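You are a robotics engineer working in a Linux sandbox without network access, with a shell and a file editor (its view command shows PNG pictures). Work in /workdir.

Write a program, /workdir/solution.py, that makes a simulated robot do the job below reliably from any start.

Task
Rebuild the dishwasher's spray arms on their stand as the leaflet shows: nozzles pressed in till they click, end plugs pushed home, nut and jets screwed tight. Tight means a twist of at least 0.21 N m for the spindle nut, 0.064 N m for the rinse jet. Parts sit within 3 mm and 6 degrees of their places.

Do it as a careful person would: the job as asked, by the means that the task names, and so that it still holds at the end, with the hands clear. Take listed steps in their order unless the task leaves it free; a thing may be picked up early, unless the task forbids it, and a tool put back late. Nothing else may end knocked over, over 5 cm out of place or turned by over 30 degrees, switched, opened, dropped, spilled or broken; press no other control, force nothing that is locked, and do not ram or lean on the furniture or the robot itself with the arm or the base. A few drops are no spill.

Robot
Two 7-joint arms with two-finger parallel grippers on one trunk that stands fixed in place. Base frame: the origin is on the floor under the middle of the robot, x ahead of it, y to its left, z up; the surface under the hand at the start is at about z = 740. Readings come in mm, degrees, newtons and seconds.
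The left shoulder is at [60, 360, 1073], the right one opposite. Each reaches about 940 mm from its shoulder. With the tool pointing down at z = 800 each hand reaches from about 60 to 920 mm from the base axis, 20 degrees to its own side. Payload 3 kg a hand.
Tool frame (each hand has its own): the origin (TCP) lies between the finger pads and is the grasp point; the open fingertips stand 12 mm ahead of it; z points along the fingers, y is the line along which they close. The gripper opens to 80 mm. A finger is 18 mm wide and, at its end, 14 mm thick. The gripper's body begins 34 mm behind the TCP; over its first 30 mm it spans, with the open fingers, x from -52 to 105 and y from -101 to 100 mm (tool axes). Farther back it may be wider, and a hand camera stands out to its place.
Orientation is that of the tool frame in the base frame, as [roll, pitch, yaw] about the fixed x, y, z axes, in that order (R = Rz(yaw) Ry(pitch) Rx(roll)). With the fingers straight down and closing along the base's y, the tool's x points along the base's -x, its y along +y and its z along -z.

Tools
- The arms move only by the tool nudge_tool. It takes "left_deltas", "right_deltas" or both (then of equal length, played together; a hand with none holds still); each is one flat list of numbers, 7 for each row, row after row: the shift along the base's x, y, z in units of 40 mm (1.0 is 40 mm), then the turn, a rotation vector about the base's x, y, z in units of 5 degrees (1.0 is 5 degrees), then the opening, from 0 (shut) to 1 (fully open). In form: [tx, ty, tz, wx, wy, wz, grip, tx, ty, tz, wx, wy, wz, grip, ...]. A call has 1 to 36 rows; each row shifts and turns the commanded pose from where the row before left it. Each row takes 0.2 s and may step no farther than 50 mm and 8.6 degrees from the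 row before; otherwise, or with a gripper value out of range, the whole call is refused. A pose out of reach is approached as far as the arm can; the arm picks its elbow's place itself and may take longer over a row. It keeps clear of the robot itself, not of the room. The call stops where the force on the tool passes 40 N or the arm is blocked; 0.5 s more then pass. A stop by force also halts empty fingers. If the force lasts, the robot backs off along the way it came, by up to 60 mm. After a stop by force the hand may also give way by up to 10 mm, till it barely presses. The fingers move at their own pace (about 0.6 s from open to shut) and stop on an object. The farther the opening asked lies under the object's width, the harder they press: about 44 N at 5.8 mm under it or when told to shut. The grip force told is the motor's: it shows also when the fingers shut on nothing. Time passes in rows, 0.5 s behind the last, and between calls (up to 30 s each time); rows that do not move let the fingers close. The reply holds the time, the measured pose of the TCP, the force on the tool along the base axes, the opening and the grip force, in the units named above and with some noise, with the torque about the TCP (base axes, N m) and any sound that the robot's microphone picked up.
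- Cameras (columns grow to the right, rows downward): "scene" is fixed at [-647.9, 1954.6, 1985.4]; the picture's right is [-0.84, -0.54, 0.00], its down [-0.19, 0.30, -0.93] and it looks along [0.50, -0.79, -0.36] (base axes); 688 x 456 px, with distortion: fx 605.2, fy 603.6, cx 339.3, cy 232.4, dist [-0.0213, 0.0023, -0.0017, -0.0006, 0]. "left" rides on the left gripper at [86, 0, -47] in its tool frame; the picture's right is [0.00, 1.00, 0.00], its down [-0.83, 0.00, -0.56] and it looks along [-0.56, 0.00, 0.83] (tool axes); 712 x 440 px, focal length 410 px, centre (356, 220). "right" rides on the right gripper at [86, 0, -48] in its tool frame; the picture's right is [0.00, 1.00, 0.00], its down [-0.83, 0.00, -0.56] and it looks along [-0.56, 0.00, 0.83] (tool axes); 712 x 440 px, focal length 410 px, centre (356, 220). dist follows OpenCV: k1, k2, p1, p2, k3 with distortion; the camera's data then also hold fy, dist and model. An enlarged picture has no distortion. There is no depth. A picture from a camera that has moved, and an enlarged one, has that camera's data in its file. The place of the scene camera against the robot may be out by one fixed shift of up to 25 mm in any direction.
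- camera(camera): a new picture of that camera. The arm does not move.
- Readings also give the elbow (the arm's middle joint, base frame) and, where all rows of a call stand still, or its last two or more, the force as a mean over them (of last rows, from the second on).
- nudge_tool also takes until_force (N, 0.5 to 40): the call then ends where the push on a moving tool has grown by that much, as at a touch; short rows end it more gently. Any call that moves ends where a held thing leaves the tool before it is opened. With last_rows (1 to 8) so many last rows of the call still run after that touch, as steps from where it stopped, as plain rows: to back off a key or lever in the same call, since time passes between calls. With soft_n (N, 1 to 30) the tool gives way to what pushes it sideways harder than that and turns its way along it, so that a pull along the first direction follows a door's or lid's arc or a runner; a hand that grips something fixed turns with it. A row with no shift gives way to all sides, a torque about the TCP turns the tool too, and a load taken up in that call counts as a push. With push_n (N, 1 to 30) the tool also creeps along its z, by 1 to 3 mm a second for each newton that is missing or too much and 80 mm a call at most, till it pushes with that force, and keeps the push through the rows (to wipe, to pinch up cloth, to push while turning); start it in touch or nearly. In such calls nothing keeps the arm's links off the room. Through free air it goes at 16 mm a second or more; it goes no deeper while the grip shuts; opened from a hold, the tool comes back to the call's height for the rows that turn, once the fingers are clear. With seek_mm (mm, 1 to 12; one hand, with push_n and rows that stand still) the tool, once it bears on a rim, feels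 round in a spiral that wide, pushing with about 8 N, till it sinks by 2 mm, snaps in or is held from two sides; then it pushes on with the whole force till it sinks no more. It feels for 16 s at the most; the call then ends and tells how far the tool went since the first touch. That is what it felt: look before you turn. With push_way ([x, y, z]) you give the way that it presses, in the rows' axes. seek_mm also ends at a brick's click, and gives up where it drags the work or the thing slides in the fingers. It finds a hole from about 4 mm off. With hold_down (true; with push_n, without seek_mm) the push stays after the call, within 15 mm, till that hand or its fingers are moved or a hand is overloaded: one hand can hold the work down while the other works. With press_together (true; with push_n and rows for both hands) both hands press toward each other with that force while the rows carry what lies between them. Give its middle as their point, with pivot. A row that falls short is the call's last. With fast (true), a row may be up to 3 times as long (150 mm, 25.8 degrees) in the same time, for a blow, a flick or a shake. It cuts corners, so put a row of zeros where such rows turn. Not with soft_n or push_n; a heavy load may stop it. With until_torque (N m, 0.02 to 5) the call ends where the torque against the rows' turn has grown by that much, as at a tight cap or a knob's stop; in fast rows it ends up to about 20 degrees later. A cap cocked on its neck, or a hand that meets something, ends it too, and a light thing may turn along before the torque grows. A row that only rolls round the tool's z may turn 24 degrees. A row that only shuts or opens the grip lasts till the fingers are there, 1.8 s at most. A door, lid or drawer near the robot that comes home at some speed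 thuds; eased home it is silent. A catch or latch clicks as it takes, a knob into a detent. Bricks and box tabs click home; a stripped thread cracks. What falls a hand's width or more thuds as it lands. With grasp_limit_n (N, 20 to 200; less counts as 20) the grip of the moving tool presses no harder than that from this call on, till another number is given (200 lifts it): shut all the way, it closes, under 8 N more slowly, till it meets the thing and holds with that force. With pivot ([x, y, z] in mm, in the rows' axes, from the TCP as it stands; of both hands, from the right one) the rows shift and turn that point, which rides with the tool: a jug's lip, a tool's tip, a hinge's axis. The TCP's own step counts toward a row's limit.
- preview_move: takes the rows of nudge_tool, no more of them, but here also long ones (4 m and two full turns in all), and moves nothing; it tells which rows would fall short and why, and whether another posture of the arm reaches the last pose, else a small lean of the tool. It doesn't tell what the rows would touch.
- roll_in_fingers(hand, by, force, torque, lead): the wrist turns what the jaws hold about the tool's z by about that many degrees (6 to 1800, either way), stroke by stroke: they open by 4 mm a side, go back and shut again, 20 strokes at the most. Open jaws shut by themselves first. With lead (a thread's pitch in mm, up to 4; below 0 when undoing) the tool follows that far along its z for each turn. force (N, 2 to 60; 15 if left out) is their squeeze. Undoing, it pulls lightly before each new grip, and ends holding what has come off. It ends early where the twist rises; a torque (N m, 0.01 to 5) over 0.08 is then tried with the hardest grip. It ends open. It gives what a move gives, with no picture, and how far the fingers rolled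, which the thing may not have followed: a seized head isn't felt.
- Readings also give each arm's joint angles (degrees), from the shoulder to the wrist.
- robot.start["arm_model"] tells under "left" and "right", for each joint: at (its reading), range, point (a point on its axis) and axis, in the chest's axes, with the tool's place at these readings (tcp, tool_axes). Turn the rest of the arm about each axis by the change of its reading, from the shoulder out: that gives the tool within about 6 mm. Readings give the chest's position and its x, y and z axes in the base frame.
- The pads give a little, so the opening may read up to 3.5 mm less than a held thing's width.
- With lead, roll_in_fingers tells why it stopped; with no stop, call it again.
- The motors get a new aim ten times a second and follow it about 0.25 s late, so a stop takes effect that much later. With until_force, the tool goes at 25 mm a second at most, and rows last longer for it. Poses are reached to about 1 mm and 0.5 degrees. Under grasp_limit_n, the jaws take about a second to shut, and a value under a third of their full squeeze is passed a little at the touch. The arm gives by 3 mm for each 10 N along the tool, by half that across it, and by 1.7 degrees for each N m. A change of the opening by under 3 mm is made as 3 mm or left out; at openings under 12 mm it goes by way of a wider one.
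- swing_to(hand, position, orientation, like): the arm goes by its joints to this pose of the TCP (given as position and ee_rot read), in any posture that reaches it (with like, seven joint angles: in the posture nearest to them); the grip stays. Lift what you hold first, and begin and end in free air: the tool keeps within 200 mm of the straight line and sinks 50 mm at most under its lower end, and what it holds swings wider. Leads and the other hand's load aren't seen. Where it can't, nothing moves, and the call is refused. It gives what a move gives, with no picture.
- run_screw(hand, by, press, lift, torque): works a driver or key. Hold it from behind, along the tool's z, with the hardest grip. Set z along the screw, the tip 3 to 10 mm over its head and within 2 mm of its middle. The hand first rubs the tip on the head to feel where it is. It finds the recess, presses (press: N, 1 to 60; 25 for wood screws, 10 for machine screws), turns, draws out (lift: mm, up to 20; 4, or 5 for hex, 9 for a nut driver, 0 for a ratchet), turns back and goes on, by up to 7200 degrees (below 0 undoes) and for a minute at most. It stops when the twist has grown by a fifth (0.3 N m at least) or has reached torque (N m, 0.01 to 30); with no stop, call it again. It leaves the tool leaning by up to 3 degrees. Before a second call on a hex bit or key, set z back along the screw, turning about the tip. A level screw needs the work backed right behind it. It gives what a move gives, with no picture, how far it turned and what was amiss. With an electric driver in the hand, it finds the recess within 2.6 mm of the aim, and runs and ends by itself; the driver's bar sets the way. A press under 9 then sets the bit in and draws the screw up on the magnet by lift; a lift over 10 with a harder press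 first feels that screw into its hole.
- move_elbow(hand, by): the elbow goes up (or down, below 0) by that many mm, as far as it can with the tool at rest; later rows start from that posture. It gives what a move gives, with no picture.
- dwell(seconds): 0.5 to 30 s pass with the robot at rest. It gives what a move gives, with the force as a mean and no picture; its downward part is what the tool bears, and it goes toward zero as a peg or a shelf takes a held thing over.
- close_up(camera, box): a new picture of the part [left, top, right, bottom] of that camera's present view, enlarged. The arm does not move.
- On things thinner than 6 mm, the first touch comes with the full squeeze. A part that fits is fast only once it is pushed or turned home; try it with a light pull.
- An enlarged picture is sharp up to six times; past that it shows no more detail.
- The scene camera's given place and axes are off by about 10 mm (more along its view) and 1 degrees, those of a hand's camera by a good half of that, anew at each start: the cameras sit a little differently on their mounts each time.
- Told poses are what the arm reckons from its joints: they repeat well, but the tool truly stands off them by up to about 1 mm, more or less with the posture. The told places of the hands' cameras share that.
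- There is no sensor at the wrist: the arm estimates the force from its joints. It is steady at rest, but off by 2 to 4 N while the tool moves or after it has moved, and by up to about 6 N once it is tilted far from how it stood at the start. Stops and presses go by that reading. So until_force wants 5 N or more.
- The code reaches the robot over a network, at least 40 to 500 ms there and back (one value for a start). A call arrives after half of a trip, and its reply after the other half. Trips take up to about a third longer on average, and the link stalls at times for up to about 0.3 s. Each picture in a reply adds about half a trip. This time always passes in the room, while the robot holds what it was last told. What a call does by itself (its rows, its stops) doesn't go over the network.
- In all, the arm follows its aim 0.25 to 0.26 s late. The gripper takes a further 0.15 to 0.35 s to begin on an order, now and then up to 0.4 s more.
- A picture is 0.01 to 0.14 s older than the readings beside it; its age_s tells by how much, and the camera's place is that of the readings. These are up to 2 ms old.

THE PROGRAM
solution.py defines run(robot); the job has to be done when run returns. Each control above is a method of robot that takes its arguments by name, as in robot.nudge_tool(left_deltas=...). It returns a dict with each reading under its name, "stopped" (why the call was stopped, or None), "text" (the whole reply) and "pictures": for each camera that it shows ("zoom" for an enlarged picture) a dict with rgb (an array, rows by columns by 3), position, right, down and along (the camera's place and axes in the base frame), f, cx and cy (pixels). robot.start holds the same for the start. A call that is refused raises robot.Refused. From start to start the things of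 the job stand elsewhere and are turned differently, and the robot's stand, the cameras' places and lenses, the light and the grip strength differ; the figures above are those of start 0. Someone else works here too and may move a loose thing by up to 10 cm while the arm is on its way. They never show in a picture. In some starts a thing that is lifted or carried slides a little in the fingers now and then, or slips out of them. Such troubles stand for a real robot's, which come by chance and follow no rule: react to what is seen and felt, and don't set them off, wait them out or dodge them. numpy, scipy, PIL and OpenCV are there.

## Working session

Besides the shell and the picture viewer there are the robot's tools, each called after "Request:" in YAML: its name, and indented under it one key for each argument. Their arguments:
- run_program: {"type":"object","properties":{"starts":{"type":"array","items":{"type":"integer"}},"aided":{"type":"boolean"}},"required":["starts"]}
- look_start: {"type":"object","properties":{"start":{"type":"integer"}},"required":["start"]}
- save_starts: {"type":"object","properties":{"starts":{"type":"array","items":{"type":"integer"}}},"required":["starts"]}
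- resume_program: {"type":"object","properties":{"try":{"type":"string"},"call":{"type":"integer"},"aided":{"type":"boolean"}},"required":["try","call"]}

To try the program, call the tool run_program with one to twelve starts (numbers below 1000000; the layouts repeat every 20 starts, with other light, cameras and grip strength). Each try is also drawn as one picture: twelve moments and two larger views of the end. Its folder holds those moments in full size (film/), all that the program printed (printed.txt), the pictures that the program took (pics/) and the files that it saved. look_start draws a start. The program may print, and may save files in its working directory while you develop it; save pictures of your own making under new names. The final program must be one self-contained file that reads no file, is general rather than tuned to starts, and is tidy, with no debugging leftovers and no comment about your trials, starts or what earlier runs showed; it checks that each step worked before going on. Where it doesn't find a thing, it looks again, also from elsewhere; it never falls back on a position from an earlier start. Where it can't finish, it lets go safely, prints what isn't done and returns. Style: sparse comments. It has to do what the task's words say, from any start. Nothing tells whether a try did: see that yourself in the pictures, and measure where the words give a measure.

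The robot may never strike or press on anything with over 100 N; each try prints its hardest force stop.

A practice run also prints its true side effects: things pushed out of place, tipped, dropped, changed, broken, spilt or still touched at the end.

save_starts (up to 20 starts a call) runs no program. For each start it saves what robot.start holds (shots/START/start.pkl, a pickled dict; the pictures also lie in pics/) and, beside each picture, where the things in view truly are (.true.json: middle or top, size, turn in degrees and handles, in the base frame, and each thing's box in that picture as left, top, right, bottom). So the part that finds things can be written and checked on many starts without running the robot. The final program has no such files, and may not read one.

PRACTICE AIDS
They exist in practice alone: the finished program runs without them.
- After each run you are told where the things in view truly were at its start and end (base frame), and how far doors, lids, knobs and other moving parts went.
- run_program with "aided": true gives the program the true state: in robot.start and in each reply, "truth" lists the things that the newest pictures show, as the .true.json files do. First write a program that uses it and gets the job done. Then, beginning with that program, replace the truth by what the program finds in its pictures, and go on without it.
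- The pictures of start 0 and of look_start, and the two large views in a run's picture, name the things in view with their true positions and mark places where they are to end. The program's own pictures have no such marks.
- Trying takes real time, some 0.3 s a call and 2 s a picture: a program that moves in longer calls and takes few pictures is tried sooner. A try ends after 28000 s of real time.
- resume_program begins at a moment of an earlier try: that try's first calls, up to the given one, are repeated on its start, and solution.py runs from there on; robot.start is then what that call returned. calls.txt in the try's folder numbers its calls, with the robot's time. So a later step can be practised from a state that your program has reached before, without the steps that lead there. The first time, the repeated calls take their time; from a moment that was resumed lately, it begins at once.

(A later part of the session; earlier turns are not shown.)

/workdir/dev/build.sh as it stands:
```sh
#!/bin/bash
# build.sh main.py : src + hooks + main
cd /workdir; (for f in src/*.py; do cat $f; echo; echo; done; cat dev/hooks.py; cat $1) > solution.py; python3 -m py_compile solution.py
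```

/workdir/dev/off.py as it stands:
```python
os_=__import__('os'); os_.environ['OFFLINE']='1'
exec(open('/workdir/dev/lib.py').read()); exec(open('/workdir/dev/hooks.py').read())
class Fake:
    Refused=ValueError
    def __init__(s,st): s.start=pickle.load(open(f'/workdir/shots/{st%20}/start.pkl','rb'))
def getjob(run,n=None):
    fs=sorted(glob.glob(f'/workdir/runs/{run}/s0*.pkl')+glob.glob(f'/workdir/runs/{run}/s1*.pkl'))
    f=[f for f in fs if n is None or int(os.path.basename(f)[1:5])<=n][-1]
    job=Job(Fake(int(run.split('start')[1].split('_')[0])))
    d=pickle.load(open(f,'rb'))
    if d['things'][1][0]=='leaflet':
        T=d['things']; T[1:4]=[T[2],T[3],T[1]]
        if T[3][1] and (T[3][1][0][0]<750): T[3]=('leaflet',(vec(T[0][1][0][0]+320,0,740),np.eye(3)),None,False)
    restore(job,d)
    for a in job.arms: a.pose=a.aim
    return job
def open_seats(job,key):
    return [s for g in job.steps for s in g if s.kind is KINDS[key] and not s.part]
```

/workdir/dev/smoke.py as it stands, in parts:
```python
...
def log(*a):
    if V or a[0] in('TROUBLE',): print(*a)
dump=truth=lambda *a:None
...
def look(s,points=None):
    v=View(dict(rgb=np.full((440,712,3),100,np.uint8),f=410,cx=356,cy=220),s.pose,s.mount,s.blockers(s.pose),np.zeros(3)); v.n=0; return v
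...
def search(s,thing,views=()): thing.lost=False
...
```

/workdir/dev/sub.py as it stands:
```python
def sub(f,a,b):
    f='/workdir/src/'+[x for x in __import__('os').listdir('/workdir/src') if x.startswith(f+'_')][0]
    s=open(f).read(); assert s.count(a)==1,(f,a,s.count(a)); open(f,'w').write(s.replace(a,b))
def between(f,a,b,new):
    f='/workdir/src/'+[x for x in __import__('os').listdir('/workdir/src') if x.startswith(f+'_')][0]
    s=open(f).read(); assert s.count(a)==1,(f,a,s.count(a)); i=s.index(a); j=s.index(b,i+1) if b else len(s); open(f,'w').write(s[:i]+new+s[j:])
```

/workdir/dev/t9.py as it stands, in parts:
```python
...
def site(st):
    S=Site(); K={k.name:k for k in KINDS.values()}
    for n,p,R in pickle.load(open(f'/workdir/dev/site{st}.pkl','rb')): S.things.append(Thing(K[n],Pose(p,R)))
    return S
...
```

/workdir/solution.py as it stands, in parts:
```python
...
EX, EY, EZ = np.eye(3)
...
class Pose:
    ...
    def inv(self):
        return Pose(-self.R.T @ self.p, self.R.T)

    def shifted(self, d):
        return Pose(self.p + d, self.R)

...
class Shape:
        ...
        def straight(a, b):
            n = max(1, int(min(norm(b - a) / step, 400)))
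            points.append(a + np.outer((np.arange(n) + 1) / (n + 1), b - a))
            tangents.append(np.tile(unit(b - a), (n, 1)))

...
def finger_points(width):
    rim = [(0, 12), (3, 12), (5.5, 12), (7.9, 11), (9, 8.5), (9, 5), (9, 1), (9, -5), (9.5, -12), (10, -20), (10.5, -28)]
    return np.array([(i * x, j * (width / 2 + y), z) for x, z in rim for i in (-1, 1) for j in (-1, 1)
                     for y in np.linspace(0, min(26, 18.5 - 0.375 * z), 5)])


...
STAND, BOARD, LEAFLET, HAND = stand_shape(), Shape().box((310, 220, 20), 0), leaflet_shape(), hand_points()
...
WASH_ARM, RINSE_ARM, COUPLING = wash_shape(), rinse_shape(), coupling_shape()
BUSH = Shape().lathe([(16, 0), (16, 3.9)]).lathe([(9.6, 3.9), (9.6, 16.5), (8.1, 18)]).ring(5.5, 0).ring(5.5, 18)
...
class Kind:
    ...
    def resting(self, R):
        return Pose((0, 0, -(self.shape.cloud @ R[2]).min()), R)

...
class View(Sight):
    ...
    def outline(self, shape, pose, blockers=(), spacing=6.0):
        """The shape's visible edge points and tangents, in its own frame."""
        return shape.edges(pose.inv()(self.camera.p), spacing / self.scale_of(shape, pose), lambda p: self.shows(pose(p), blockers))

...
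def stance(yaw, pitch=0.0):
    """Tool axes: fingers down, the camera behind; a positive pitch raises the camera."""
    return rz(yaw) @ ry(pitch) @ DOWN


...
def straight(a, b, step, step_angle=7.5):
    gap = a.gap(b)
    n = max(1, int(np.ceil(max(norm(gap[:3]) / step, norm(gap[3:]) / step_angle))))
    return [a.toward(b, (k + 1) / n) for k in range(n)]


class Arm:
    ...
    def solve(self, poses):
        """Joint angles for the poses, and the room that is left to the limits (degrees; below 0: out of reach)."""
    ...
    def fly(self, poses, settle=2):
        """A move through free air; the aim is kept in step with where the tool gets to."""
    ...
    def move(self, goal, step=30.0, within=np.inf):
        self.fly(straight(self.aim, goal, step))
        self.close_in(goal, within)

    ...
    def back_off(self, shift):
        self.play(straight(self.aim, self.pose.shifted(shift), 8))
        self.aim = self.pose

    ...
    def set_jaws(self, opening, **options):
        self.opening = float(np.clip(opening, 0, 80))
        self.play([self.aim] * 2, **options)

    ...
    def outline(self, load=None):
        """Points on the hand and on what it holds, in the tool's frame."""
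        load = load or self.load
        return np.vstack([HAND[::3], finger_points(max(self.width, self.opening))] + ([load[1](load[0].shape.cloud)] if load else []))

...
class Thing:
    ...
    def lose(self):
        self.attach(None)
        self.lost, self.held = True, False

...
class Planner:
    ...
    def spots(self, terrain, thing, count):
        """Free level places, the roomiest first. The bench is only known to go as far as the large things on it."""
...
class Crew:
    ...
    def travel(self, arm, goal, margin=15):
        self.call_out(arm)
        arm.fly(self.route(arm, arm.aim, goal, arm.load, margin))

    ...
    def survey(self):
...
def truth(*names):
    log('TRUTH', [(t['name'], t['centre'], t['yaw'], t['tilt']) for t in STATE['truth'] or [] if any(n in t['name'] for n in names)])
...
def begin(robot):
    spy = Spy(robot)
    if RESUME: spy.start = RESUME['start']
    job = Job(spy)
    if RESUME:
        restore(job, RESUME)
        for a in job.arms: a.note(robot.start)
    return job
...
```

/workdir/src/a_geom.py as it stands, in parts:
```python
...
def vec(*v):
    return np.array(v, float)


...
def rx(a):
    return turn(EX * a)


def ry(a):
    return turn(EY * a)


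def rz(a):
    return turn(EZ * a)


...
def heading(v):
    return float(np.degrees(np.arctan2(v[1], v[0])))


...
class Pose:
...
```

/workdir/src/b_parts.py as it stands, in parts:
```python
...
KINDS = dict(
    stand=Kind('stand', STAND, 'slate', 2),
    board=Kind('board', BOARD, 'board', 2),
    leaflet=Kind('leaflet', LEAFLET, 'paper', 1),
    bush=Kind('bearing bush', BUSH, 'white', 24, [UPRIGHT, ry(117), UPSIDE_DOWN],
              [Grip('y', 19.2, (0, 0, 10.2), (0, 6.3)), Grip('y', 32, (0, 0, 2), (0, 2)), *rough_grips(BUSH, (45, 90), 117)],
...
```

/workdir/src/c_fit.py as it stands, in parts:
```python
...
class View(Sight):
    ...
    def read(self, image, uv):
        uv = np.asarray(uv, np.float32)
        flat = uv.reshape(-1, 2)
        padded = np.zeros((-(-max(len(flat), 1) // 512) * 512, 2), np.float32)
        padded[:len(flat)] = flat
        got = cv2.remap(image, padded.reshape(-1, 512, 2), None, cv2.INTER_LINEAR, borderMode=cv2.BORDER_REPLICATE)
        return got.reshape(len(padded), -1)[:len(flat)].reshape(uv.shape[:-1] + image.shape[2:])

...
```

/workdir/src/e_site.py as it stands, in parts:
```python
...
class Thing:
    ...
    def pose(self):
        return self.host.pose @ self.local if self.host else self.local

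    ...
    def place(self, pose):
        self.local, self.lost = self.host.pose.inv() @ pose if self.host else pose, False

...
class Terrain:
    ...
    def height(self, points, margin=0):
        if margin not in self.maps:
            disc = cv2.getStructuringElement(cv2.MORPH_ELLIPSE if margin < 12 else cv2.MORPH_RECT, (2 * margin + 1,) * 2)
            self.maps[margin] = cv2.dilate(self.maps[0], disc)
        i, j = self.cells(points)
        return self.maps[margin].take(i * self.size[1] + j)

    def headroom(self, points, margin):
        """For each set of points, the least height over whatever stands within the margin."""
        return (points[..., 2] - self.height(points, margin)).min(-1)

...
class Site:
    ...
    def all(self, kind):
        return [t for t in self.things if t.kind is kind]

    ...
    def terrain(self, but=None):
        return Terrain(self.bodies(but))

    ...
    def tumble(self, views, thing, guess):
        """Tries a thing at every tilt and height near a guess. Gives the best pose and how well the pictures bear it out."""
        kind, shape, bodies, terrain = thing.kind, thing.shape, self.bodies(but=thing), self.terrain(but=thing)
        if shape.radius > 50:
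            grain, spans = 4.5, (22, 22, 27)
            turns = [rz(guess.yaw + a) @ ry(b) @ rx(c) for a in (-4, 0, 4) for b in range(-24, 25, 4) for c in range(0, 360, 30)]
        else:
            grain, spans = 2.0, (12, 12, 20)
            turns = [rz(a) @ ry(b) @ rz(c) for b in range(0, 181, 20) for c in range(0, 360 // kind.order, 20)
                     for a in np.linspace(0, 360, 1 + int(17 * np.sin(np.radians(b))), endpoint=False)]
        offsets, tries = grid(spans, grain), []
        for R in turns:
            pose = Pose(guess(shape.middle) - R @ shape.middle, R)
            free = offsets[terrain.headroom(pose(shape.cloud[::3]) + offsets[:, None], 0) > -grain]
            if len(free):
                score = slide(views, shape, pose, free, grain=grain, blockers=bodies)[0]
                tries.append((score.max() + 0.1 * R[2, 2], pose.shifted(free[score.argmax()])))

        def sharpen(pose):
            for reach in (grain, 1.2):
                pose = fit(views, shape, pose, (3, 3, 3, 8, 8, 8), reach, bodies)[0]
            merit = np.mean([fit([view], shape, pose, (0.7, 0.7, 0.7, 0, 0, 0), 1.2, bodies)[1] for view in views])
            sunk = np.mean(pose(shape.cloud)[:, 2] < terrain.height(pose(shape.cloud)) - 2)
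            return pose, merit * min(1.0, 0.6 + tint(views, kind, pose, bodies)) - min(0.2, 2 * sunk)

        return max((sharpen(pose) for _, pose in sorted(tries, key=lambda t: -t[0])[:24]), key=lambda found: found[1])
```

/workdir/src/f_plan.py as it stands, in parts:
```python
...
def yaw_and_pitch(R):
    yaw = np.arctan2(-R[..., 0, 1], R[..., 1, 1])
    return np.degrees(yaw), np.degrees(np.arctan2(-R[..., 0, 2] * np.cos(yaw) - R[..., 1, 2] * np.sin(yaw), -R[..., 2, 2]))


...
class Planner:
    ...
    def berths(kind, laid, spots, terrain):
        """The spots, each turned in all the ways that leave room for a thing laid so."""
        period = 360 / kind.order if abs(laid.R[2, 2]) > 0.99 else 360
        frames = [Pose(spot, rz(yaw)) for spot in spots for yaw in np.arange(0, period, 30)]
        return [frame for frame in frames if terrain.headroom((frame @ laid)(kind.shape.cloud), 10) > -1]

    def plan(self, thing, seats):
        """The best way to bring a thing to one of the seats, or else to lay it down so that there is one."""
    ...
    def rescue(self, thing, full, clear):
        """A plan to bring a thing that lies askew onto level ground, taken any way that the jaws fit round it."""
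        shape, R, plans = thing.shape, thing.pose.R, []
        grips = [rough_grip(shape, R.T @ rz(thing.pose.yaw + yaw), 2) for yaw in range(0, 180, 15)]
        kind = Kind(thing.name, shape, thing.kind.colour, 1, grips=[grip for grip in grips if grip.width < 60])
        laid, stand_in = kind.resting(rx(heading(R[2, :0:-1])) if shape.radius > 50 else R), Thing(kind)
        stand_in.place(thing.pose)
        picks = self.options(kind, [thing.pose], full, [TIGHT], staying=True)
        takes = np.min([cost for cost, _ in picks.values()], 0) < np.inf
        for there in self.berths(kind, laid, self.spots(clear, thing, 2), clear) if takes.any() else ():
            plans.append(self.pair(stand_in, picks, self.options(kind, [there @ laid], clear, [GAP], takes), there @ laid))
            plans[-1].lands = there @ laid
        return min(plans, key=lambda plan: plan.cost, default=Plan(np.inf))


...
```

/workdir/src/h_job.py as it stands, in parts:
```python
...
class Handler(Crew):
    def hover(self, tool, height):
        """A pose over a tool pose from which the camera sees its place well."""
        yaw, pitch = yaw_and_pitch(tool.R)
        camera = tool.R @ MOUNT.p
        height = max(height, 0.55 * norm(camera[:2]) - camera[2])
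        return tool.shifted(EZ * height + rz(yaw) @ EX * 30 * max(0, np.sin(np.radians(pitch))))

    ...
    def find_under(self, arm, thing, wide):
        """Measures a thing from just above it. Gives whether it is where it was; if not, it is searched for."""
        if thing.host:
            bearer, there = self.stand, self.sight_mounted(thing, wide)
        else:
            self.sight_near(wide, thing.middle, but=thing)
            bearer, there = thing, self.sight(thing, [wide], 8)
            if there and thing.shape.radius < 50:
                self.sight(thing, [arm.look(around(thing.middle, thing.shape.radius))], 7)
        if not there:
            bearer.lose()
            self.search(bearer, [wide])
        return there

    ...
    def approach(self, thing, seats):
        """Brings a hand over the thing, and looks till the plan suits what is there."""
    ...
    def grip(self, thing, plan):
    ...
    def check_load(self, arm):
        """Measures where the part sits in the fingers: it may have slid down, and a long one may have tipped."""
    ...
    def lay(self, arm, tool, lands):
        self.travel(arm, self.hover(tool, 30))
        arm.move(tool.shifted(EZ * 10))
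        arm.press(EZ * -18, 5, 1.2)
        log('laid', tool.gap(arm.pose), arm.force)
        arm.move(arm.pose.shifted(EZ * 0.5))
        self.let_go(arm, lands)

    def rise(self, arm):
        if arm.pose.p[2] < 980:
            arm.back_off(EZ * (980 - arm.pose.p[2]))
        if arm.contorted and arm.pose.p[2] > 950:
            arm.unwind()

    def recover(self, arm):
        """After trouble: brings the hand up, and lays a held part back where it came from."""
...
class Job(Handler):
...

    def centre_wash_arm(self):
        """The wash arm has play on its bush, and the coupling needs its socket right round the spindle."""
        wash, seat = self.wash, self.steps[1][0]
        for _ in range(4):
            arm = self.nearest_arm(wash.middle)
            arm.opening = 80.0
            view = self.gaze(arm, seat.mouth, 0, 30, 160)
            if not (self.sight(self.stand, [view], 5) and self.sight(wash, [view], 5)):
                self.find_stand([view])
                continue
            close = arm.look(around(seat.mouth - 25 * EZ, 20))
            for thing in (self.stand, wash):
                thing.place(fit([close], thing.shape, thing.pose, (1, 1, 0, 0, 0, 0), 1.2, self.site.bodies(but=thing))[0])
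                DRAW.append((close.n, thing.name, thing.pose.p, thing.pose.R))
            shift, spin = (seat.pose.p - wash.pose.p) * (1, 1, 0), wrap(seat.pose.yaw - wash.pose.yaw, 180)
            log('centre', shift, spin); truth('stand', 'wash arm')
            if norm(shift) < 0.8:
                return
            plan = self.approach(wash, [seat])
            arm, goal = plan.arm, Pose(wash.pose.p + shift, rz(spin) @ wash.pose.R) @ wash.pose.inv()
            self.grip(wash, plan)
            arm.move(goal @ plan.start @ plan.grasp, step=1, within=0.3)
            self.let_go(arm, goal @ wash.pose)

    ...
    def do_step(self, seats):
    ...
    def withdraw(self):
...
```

```bash
cd /workdir; cat > /tmp/e.py <<'E'
exec(open('/workdir/dev/sub.py').read())
sub('f',"rx(heading(R[2, :0:-1]))","rx(heading((R[2, 2], R[2, 1])))")
sub('e',"        return max((sharpen(pose) for _, pose in sorted(tries, key=lambda t: -t[0])[:24]), key=lambda found: found[1])","        best = sorted(tries, key=lambda t: -t[0])[:24]\n        return max((sharpen(pose) for _, pose in best), key=lambda found: found[1], default=(guess, 0.0))")
E
python3 /tmp/e.py; cat > dev/chain.py <<'E'
exec(open('/workdir/dev/off.py').read())
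def chain(job,thing,seats,label):
    out=[]
    for k in range(5):
        t=time.time()
        try: p=job.planner.plan(thing,seats)
        except Trouble as e: out.append('DEAD'); break
        out.append(f"{p.arm.side[0]} {p.cost:.0f} w{p.width} g{p.gap} {np.round(yaw_and_pitch((p.start@p.grasp).R))}->{np.round(yaw_and_pitch((p.goal@p.grasp).R))} {'final' if p.seat else np.round(p.goal.p)} {time.time()-t:.0f}s")
        if p.seat or thing.askew: break
        thing.place(p.lands)
    print(label,' | '.join(out),flush=True)
def centred(shape,c,R): return Pose(vec(*c)-R@shape.middle,R)
if 'askew' in sys.argv:
  for s,key,n0,c,R in ((92,'bush',62,(433,-262.4,768.8),np.eye(3)),(93,'rinse',991,(565,-70.8,780.7),rz(85)@ry(-18)),(94,'wash',121,(573.2,7.8,760.2),rz(103)@rx(-22)),(94,'wash',121,(573.2,7.8,760.2),rz(103)@rx(22)),(98,'bush',57,(505.9,-163.2,754.2),rz(-99)@ry(25)),(100,'wash',114,(550.7,162.6,781.2),rz(144)@ry(16)),(100,'wash',114,(550.7,162.6,781.2),rz(144)@ry(-13)@rx(10)),(99,'jet',1290,(578.5,-340.1,751),rz(7))):
    job=getjob(f'045_start{s}',n0); thing=[t for t in job.site.all(KINDS[key]) if not t.host][0]
    thing.place(centred(thing.shape,c,R)); thing.askew=True
    chain(job,thing,open_seats(job,key),f'{s} {key} {job.site.terrain(but=thing).headroom(thing.pose(thing.shape.cloud),0):.1f}')
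else:
  rng=np.random.default_rng(1)
  for run,key,n0 in (('045_start91','rinse',1e9),('045_start97','rinse',1e9),('045_start94','wash',121)):
    job=getjob(run,n0); thing=job.site.all(KINDS[key])[0]
    if key=='rinse': chain(job,thing,open_seats(job,key),run+' asis '+str(np.round(thing.pose.p))+str(np.round(thing.pose.R[2],2)))
    for rest in thing.kind.rests[1:]:
      for k in range(3):
        clear=job.site.terrain(but=thing)
        while True:
            xy=rng.uniform((400,-450),(720,450)); z=float(clear.height(xy)); pose=Pose((*xy,z),rz(rng.uniform(0,360)))@rest
            if z<761 and clear.headroom(pose(thing.shape.cloud),2)>-.5: break
        thing.place(pose); chain(job,thing,open_seats(job,key),f'{run} {np.round(pose.p)} {rest.R[2,2]:.0f}')
E
(python3 dev/chain.py askew > /tmp/o1 2>&1 & python3 dev/chain.py > /tmp/o2 2>&1; wait); cat /tmp/o1 /tmp/o2
```

```text
92 bush -0.2 r 5 w19.2 g7.0 [-15.  37.]->[-23.  38.] final 3s
93 rinse -6.6 r 1 w31.8 g7.0 [ 85. -11.]->[85.  8.] final 2s
94 wash 0.5 l 16 w36 g7.0 [13. -7.]->[60. 15.] [740. 365. 760.] 4s
94 wash -8.4 l 17 w36 g7.0 [13. -8.]->[-120.  -30.] [740. 365. 760.] 3s
98 bush -0.7 l 4 w19.2 g7.0 [67. 13.]->[28. 37.] final 2s
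100 wash -32.2 l 1 w36 g7.0 [-36.  -1.]->[-95.  15.] final 3s
100 wash -8.5 l 5 w42 g7.0 [-36.  15.]->[30.  2.] [565. 295. 763.] 4s
99 jet 0.0 r 10 w14.7 g3.0 [97. 30.]->[-43.  30.] final 2s
045_start91 asis [ 514. -150.  756.][ 0.  0. -1.] r 78 w31.8 g7.0 [-1.  7.]->[29.  8.] [450. 125. 756.] 6s | r 36 w31.8 g3.0 [119.  45.]->[ 90. -45.] [610. 295. 776.] 7s | l 20 w31.8 g3.0 [-90. -38.]->[-90.  52.] [610. 295. 760.] 7s | l 0 w31.8 g7.0 [-0. -0.]->[-60.   0.] final 1s
045_start91 [564. 405. 776.] 0 l 21 w31.8 g7.0 [142. -38.]->[60. 52.] [640. 385. 760.] 5s | l 1 w31.8 g7.0 [-30.   0.]->[-60.   0.] final 0s
045_start91 [506. 260. 776.] 0 l 20 w31.8 g7.0 [-161.  -38.]->[-90.  52.] [645. 290. 760.] 3s | l 0 w31.8 g7.0 [-0. -0.]->[-60.   0.] final 0s
045_start91 [ 465. -214.  776.] 0 l 21 w31.8 g7.0 [  0. -38.]->[-90.  52.] [570. 300. 760.] 3s | l 0 w31.8 g7.0 [-0. -0.]->[-60.   0.] final 0s
045_start91 [ 565. -346.  776.] -1 r 37 w31.8 g3.0 [-46.  45.]->[ 90. -45.] [ 415. -345.  776.] 3s | r 20 w31.8 g3.0 [90. 52.]->[ 90. -38.] [570. 300. 760.] 3s | l 0 w31.8 g7.0 [-0. -0.]->[-60.   0.] final 0s
045_start91 [420. 127. 756.] -1 r 36 w31.8 g3.0 [37. 45.]->[ 90. -45.] [610. 295. 776.] 2s | l 20 w31.8 g3.0 [-90. -38.]->[-90.  52.] [610. 295. 760.] 3s | l 0 w31.8 g7.0 [-0. -0.]->[-60.   0.] final 0s
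045_start91 [447. 288. 776.] -1 l 36 w31.8 g3.0 [-24.  45.]->[-90. -45.] [665. 380. 776.] 4s | l 20 w31.8 g3.0 [-90.  52.]->[-90. -38.] [665. 365. 760.] 3s | l 0 w31.8 g7.0 [-0. -0.]->[-60.   0.] final 0s
045_start97 asis [ 568. -425.  776.][ 0.  0. -1.] r 74 w31.8 g7.0 [32.  7.]->[32.  7.] [ 495. -475.  776.] 3s | r 37 w31.8 g7.0 [122. -38.]->[60. 52.] [ 495. -475.  776.] 4s | r 20 w31.8 g7.0 [ 60. -38.]->[-60.  52.] [ 495. -475.  760.] 2s | r 0 w31.8 g7.0 [30.  7.]->[69.  8.] final 0s
045_start97 [ 461. -377.  776.] 0 r 32 w31.8 g7.0 [38.  8.]->[90.  8.] [ 495. -475.  776.] 2s | r 19 w31.8 g3.0 [ 90. -38.]->[-60.  52.] [ 495. -480.  760.] 3s | r 0 w31.8 g7.0 [30.  7.]->[69.  8.] final 0s
045_start97 [676. 339. 776.] 0 l 20 w31.8 g7.0 [-100.  -45.]->[30. 45.] [660.  70. 740.] 5s | r 1 w31.8 g7.0 [120.  -0.]->[69.  0.] final 0s
045_start97 [ 488. -444.  776.] 0 r 32 w31.8 g7.0 [-38.   8.]->[90.  8.] [ 495. -475.  776.] 2s | r 19 w31.8 g3.0 [ 90. -38.]->[-60.  52.] [ 495. -480.  760.] 2s | r 0 w31.8 g7.0 [30.  7.]->[69.  8.] final 0s
045_start97 [630. 302. 776.] -1 l 36 w31.8 g3.0 [11. 45.]->[180. -45.] [630. 245. 776.] 4s | r 20 w31.8 g3.0 [ -0. -38.]->[-90.  52.] [620. 245. 760.] 3s | l 1 w31.8 g7.0 [-0.  0.]->[-111.   -0.] final 0s
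045_start97 [ 708. -315.  776.] -1 r 37 w31.8 g7.0 [84. 52.]->[ 60. -38.] [ 495. -475.  776.] 2s | r 20 w31.8 g7.0 [60. 52.]->[120. -38.] [ 495. -475.  760.] 2s | r 0 w31.8 g7.0 [30.  7.]->[69.  8.] final 0s
045_start97 [408. 156. 756.] -1 l 38 w31.8 g3.0 [-119.   45.]->[180. -45.] [570. 250. 776.] 4s | r 20 w31.8 g3.0 [ -0. -38.]->[180.  52.] [465. 300. 760.] 3s | r 1 w31.8 g7.0 [90. -0.]->[69.  0.] final 0s
045_start94 [434. 120. 758.] 0 l 20 w36 g3.0 [47. 52.]->[-120.  -38.] [740. 365. 760.] 4s | l 1 w36 g7.0 [-30.   7.]->[-78.   8.] final 0s
045_start94 [ 423. -218.  758.] 0 l 33 w36 g7.0 [  5. -15.]->[-115.  -15.] [740. 365. 778.] 4s | l 20 w36 g7.0 [65. 45.]->[-120.  -45.] [740. 365. 760.] 3s | l 1 w36 g7.0 [-30.   7.]->[-78.   8.] final 0s
045_start94 [517. -46. 758.] 0 l 31 w36 g3.0 [42.  7.]->[72.  7.] [740. 365. 778.] 4s | l 19 w36 g7.0 [72. 52.]->[-120.  -38.] [740. 365. 760.] 3s | l 1 w36 g7.0 [-30.   7.]->[-78.   8.] final 0s
```

```bash
cd /workdir; cat > /tmp/e.py <<'E'
exec(open('/workdir/dev/sub.py').read())
sub('h',"""            bearer.lose()
            self.search(bearer, [wide])
""","""            bearer.snags += bearer is thing
            bearer.lose()
            self.search(bearer, [wide])
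""")
E
python3 /tmp/e.py; cat > dev/m8.py <<'E'
import random
RND = random.Random()
class Got(Exception): pass
def spoil(job, thing, seats, how):
    """picks a part and lets it fall across an edge"""
    plan = job.approach(thing, seats); job.grip(thing, plan); arm = plan.arm
    arm.fly(straight(arm.aim, arm.aim.shifted(EZ * 12), 4), settle=0)
    held = arm.load[1]; part = arm.pose @ held; long = thing.shape.radius > 50
    terrain = job.site.terrain(but=thing); boards = job.site.all(KINDS['board'])
    for _ in range(3000):
        base = job.stand if how == 'plate' else RND.choice(boards)
        hx, hy, top = (130, 55, 750) if base is job.stand else (155, 110, 760)
        out = RND.uniform(1.5, 4) if not long else RND.uniform(3, 9)
        k = RND.choice((-1, 1)); yaw = RND.uniform(0, 360)
        at = vec(RND.uniform(-hx + 20, hx - 20), k * (hy + out), 0) if RND.random() < .7 or long else vec(k * (hx + out), RND.uniform(-hy + 10, hy - 10), 0)
        if long: yaw = base.pose.yaw + RND.choice((0, 180)) + (RND.uniform(-3, 3) if how == 'plate' else RND.uniform(-70, 70))
        if long and how == 'board': at[1] += k * RND.uniform(0, 30)
        if how == 'flip': at = vec(RND.uniform(-20, 20), RND.uniform(-50, 50), 0); yaw = base.pose.yaw + RND.choice((0, 180))
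        R = rz(yaw - part.yaw) @ part.R
        if how == 'flip': R = R @ rx(RND.choice((-1, 1)) * 70)
        goal = Pose(base.pose(at) - R @ thing.shape.middle, R)
        goal.p[2] += top + (5 if how != 'flip' else 110) - goal(thing.shape.cloud)[:, 2].min()
        tool = goal @ held.inv()
        if goal.p[0] < 400 or arm.solve([tool, job.hover(tool, 40)])[1].min() < 8: continue
        if terrain.headroom(tool(arm.outline()), 6) < 2 or terrain.headroom(tool(finger_points(arm.width + 16)), 3) < 2: continue
        break
    else:
        log('NO SPOT'); job.recover(arm); return
    job.travel(arm, job.hover(tool, 40) if how != 'flip' else Pose(tool.p + 60 * EZ, rz(yaw - part.yaw) @ arm.pose.R)); arm.move(tool)
    log('SABOTAGE', thing.name, how, goal.p)
    arm.set_jaws(arm.width + 14); arm.back_off(EZ * 40)
    thing.held, arm.load = False, None; thing.place(goal); thing.lose(); thing.snags = 0
    if how == 'flip': arm.move(Pose(tool.p + 60 * EZ, rz(yaw - part.yaw) @ stance(yaw_and_pitch((part @ held.inv()).R)[0])))
    job.rise(arm); arm.look(); truth(thing.name.split()[-1] if not long else thing.name)
_insert = Job.insert
def insert(self, thing, plan):
    if thing.shape in (BUSH, WASH_ARM): return _insert(self, thing, plan)
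    arm = plan.arm; clear = self.site.terrain(but=thing); laid = thing.kind.resting(plan.goal.R)
    ok = [t for t in self.planner.berths(thing.kind, laid, self.planner.spots(clear, thing, 4), clear)
          if arm.solve([t @ laid @ plan.grasp])[1][0] > 8 and clear.headroom((t @ laid @ plan.grasp)(HAND), 8) > 3]
    self.travel(arm, Pose((arm.pose.p[0], arm.pose.p[1], 900), arm.pose.R)); self.check_load(arm)
    self.lay(arm, ok[0] @ laid @ arm.load[1].inv(), ok[0] @ laid) if ok else self.recover(arm)
    self.rise(arm); thing.lose()
    raise Got()
Job.insert = insert
def run(robot):
    job = begin(robot)
    RND.seed(str(robot.start['left_position']) + str(robot.start['pictures']['left']['position']))
    steps = {s[0].kind: s for s in job.steps}
    try:
        job.survey(); dump(job, 'survey')
        extra = RND.sample(['plug', 'plug', 'coupling', 'nut', 'ring', 'jet', 'red'], 2)
        first = RND.choice(['bush', 'wash', 'wash'])
        for key in ['bush', 'wash', 'rinse'] + extra:
            seats = steps[KINDS[key]]
            thing = next((t for t in job.site.all(KINDS[key]) if t.present and t.pose.R[2, 2] > .99), None)
            if not thing: continue
            try:
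                if key not in ('bush', 'wash') or key == first:
                    spoil(job, thing, seats, RND.choice(['flip', 'flip', 'plate', 'board']) if key == 'rinse' else RND.choice(['plate', 'plate', 'board']))
                job.do_step(seats); log('RESULT', key, 'seated')
            except Got:
                log('RESULT', key, 'got')
                try: job.search(thing)
                except Trouble: pass
            except (Trouble, robot.Refused) as t:
                log('RESULT', key, 'FAILED', t); truth(thing.name.split()[-1])
                if key in ('bush', 'wash'): break
                for arm in job.arms: job.recover(arm)
    except Exception:
        log(traceback.format_exc())
    dump(job, 'end')
    job.withdraw()
E
sed -i 's/^    def centre_wash_arm/    def centre_wash_arm/' src/h_job.py; python3 dev/smoke.py 035_start26 2>&1 | tail -3; dev/build.sh dev/m8.py; python3 -c "import ast;ast.parse(open('/workdir/solution.py').read())"
```

```text
spindle nut 79
rinse jet 85
[True, True, True, True, True, True, True, True, True, True, True, True, True, True, True, True]
```

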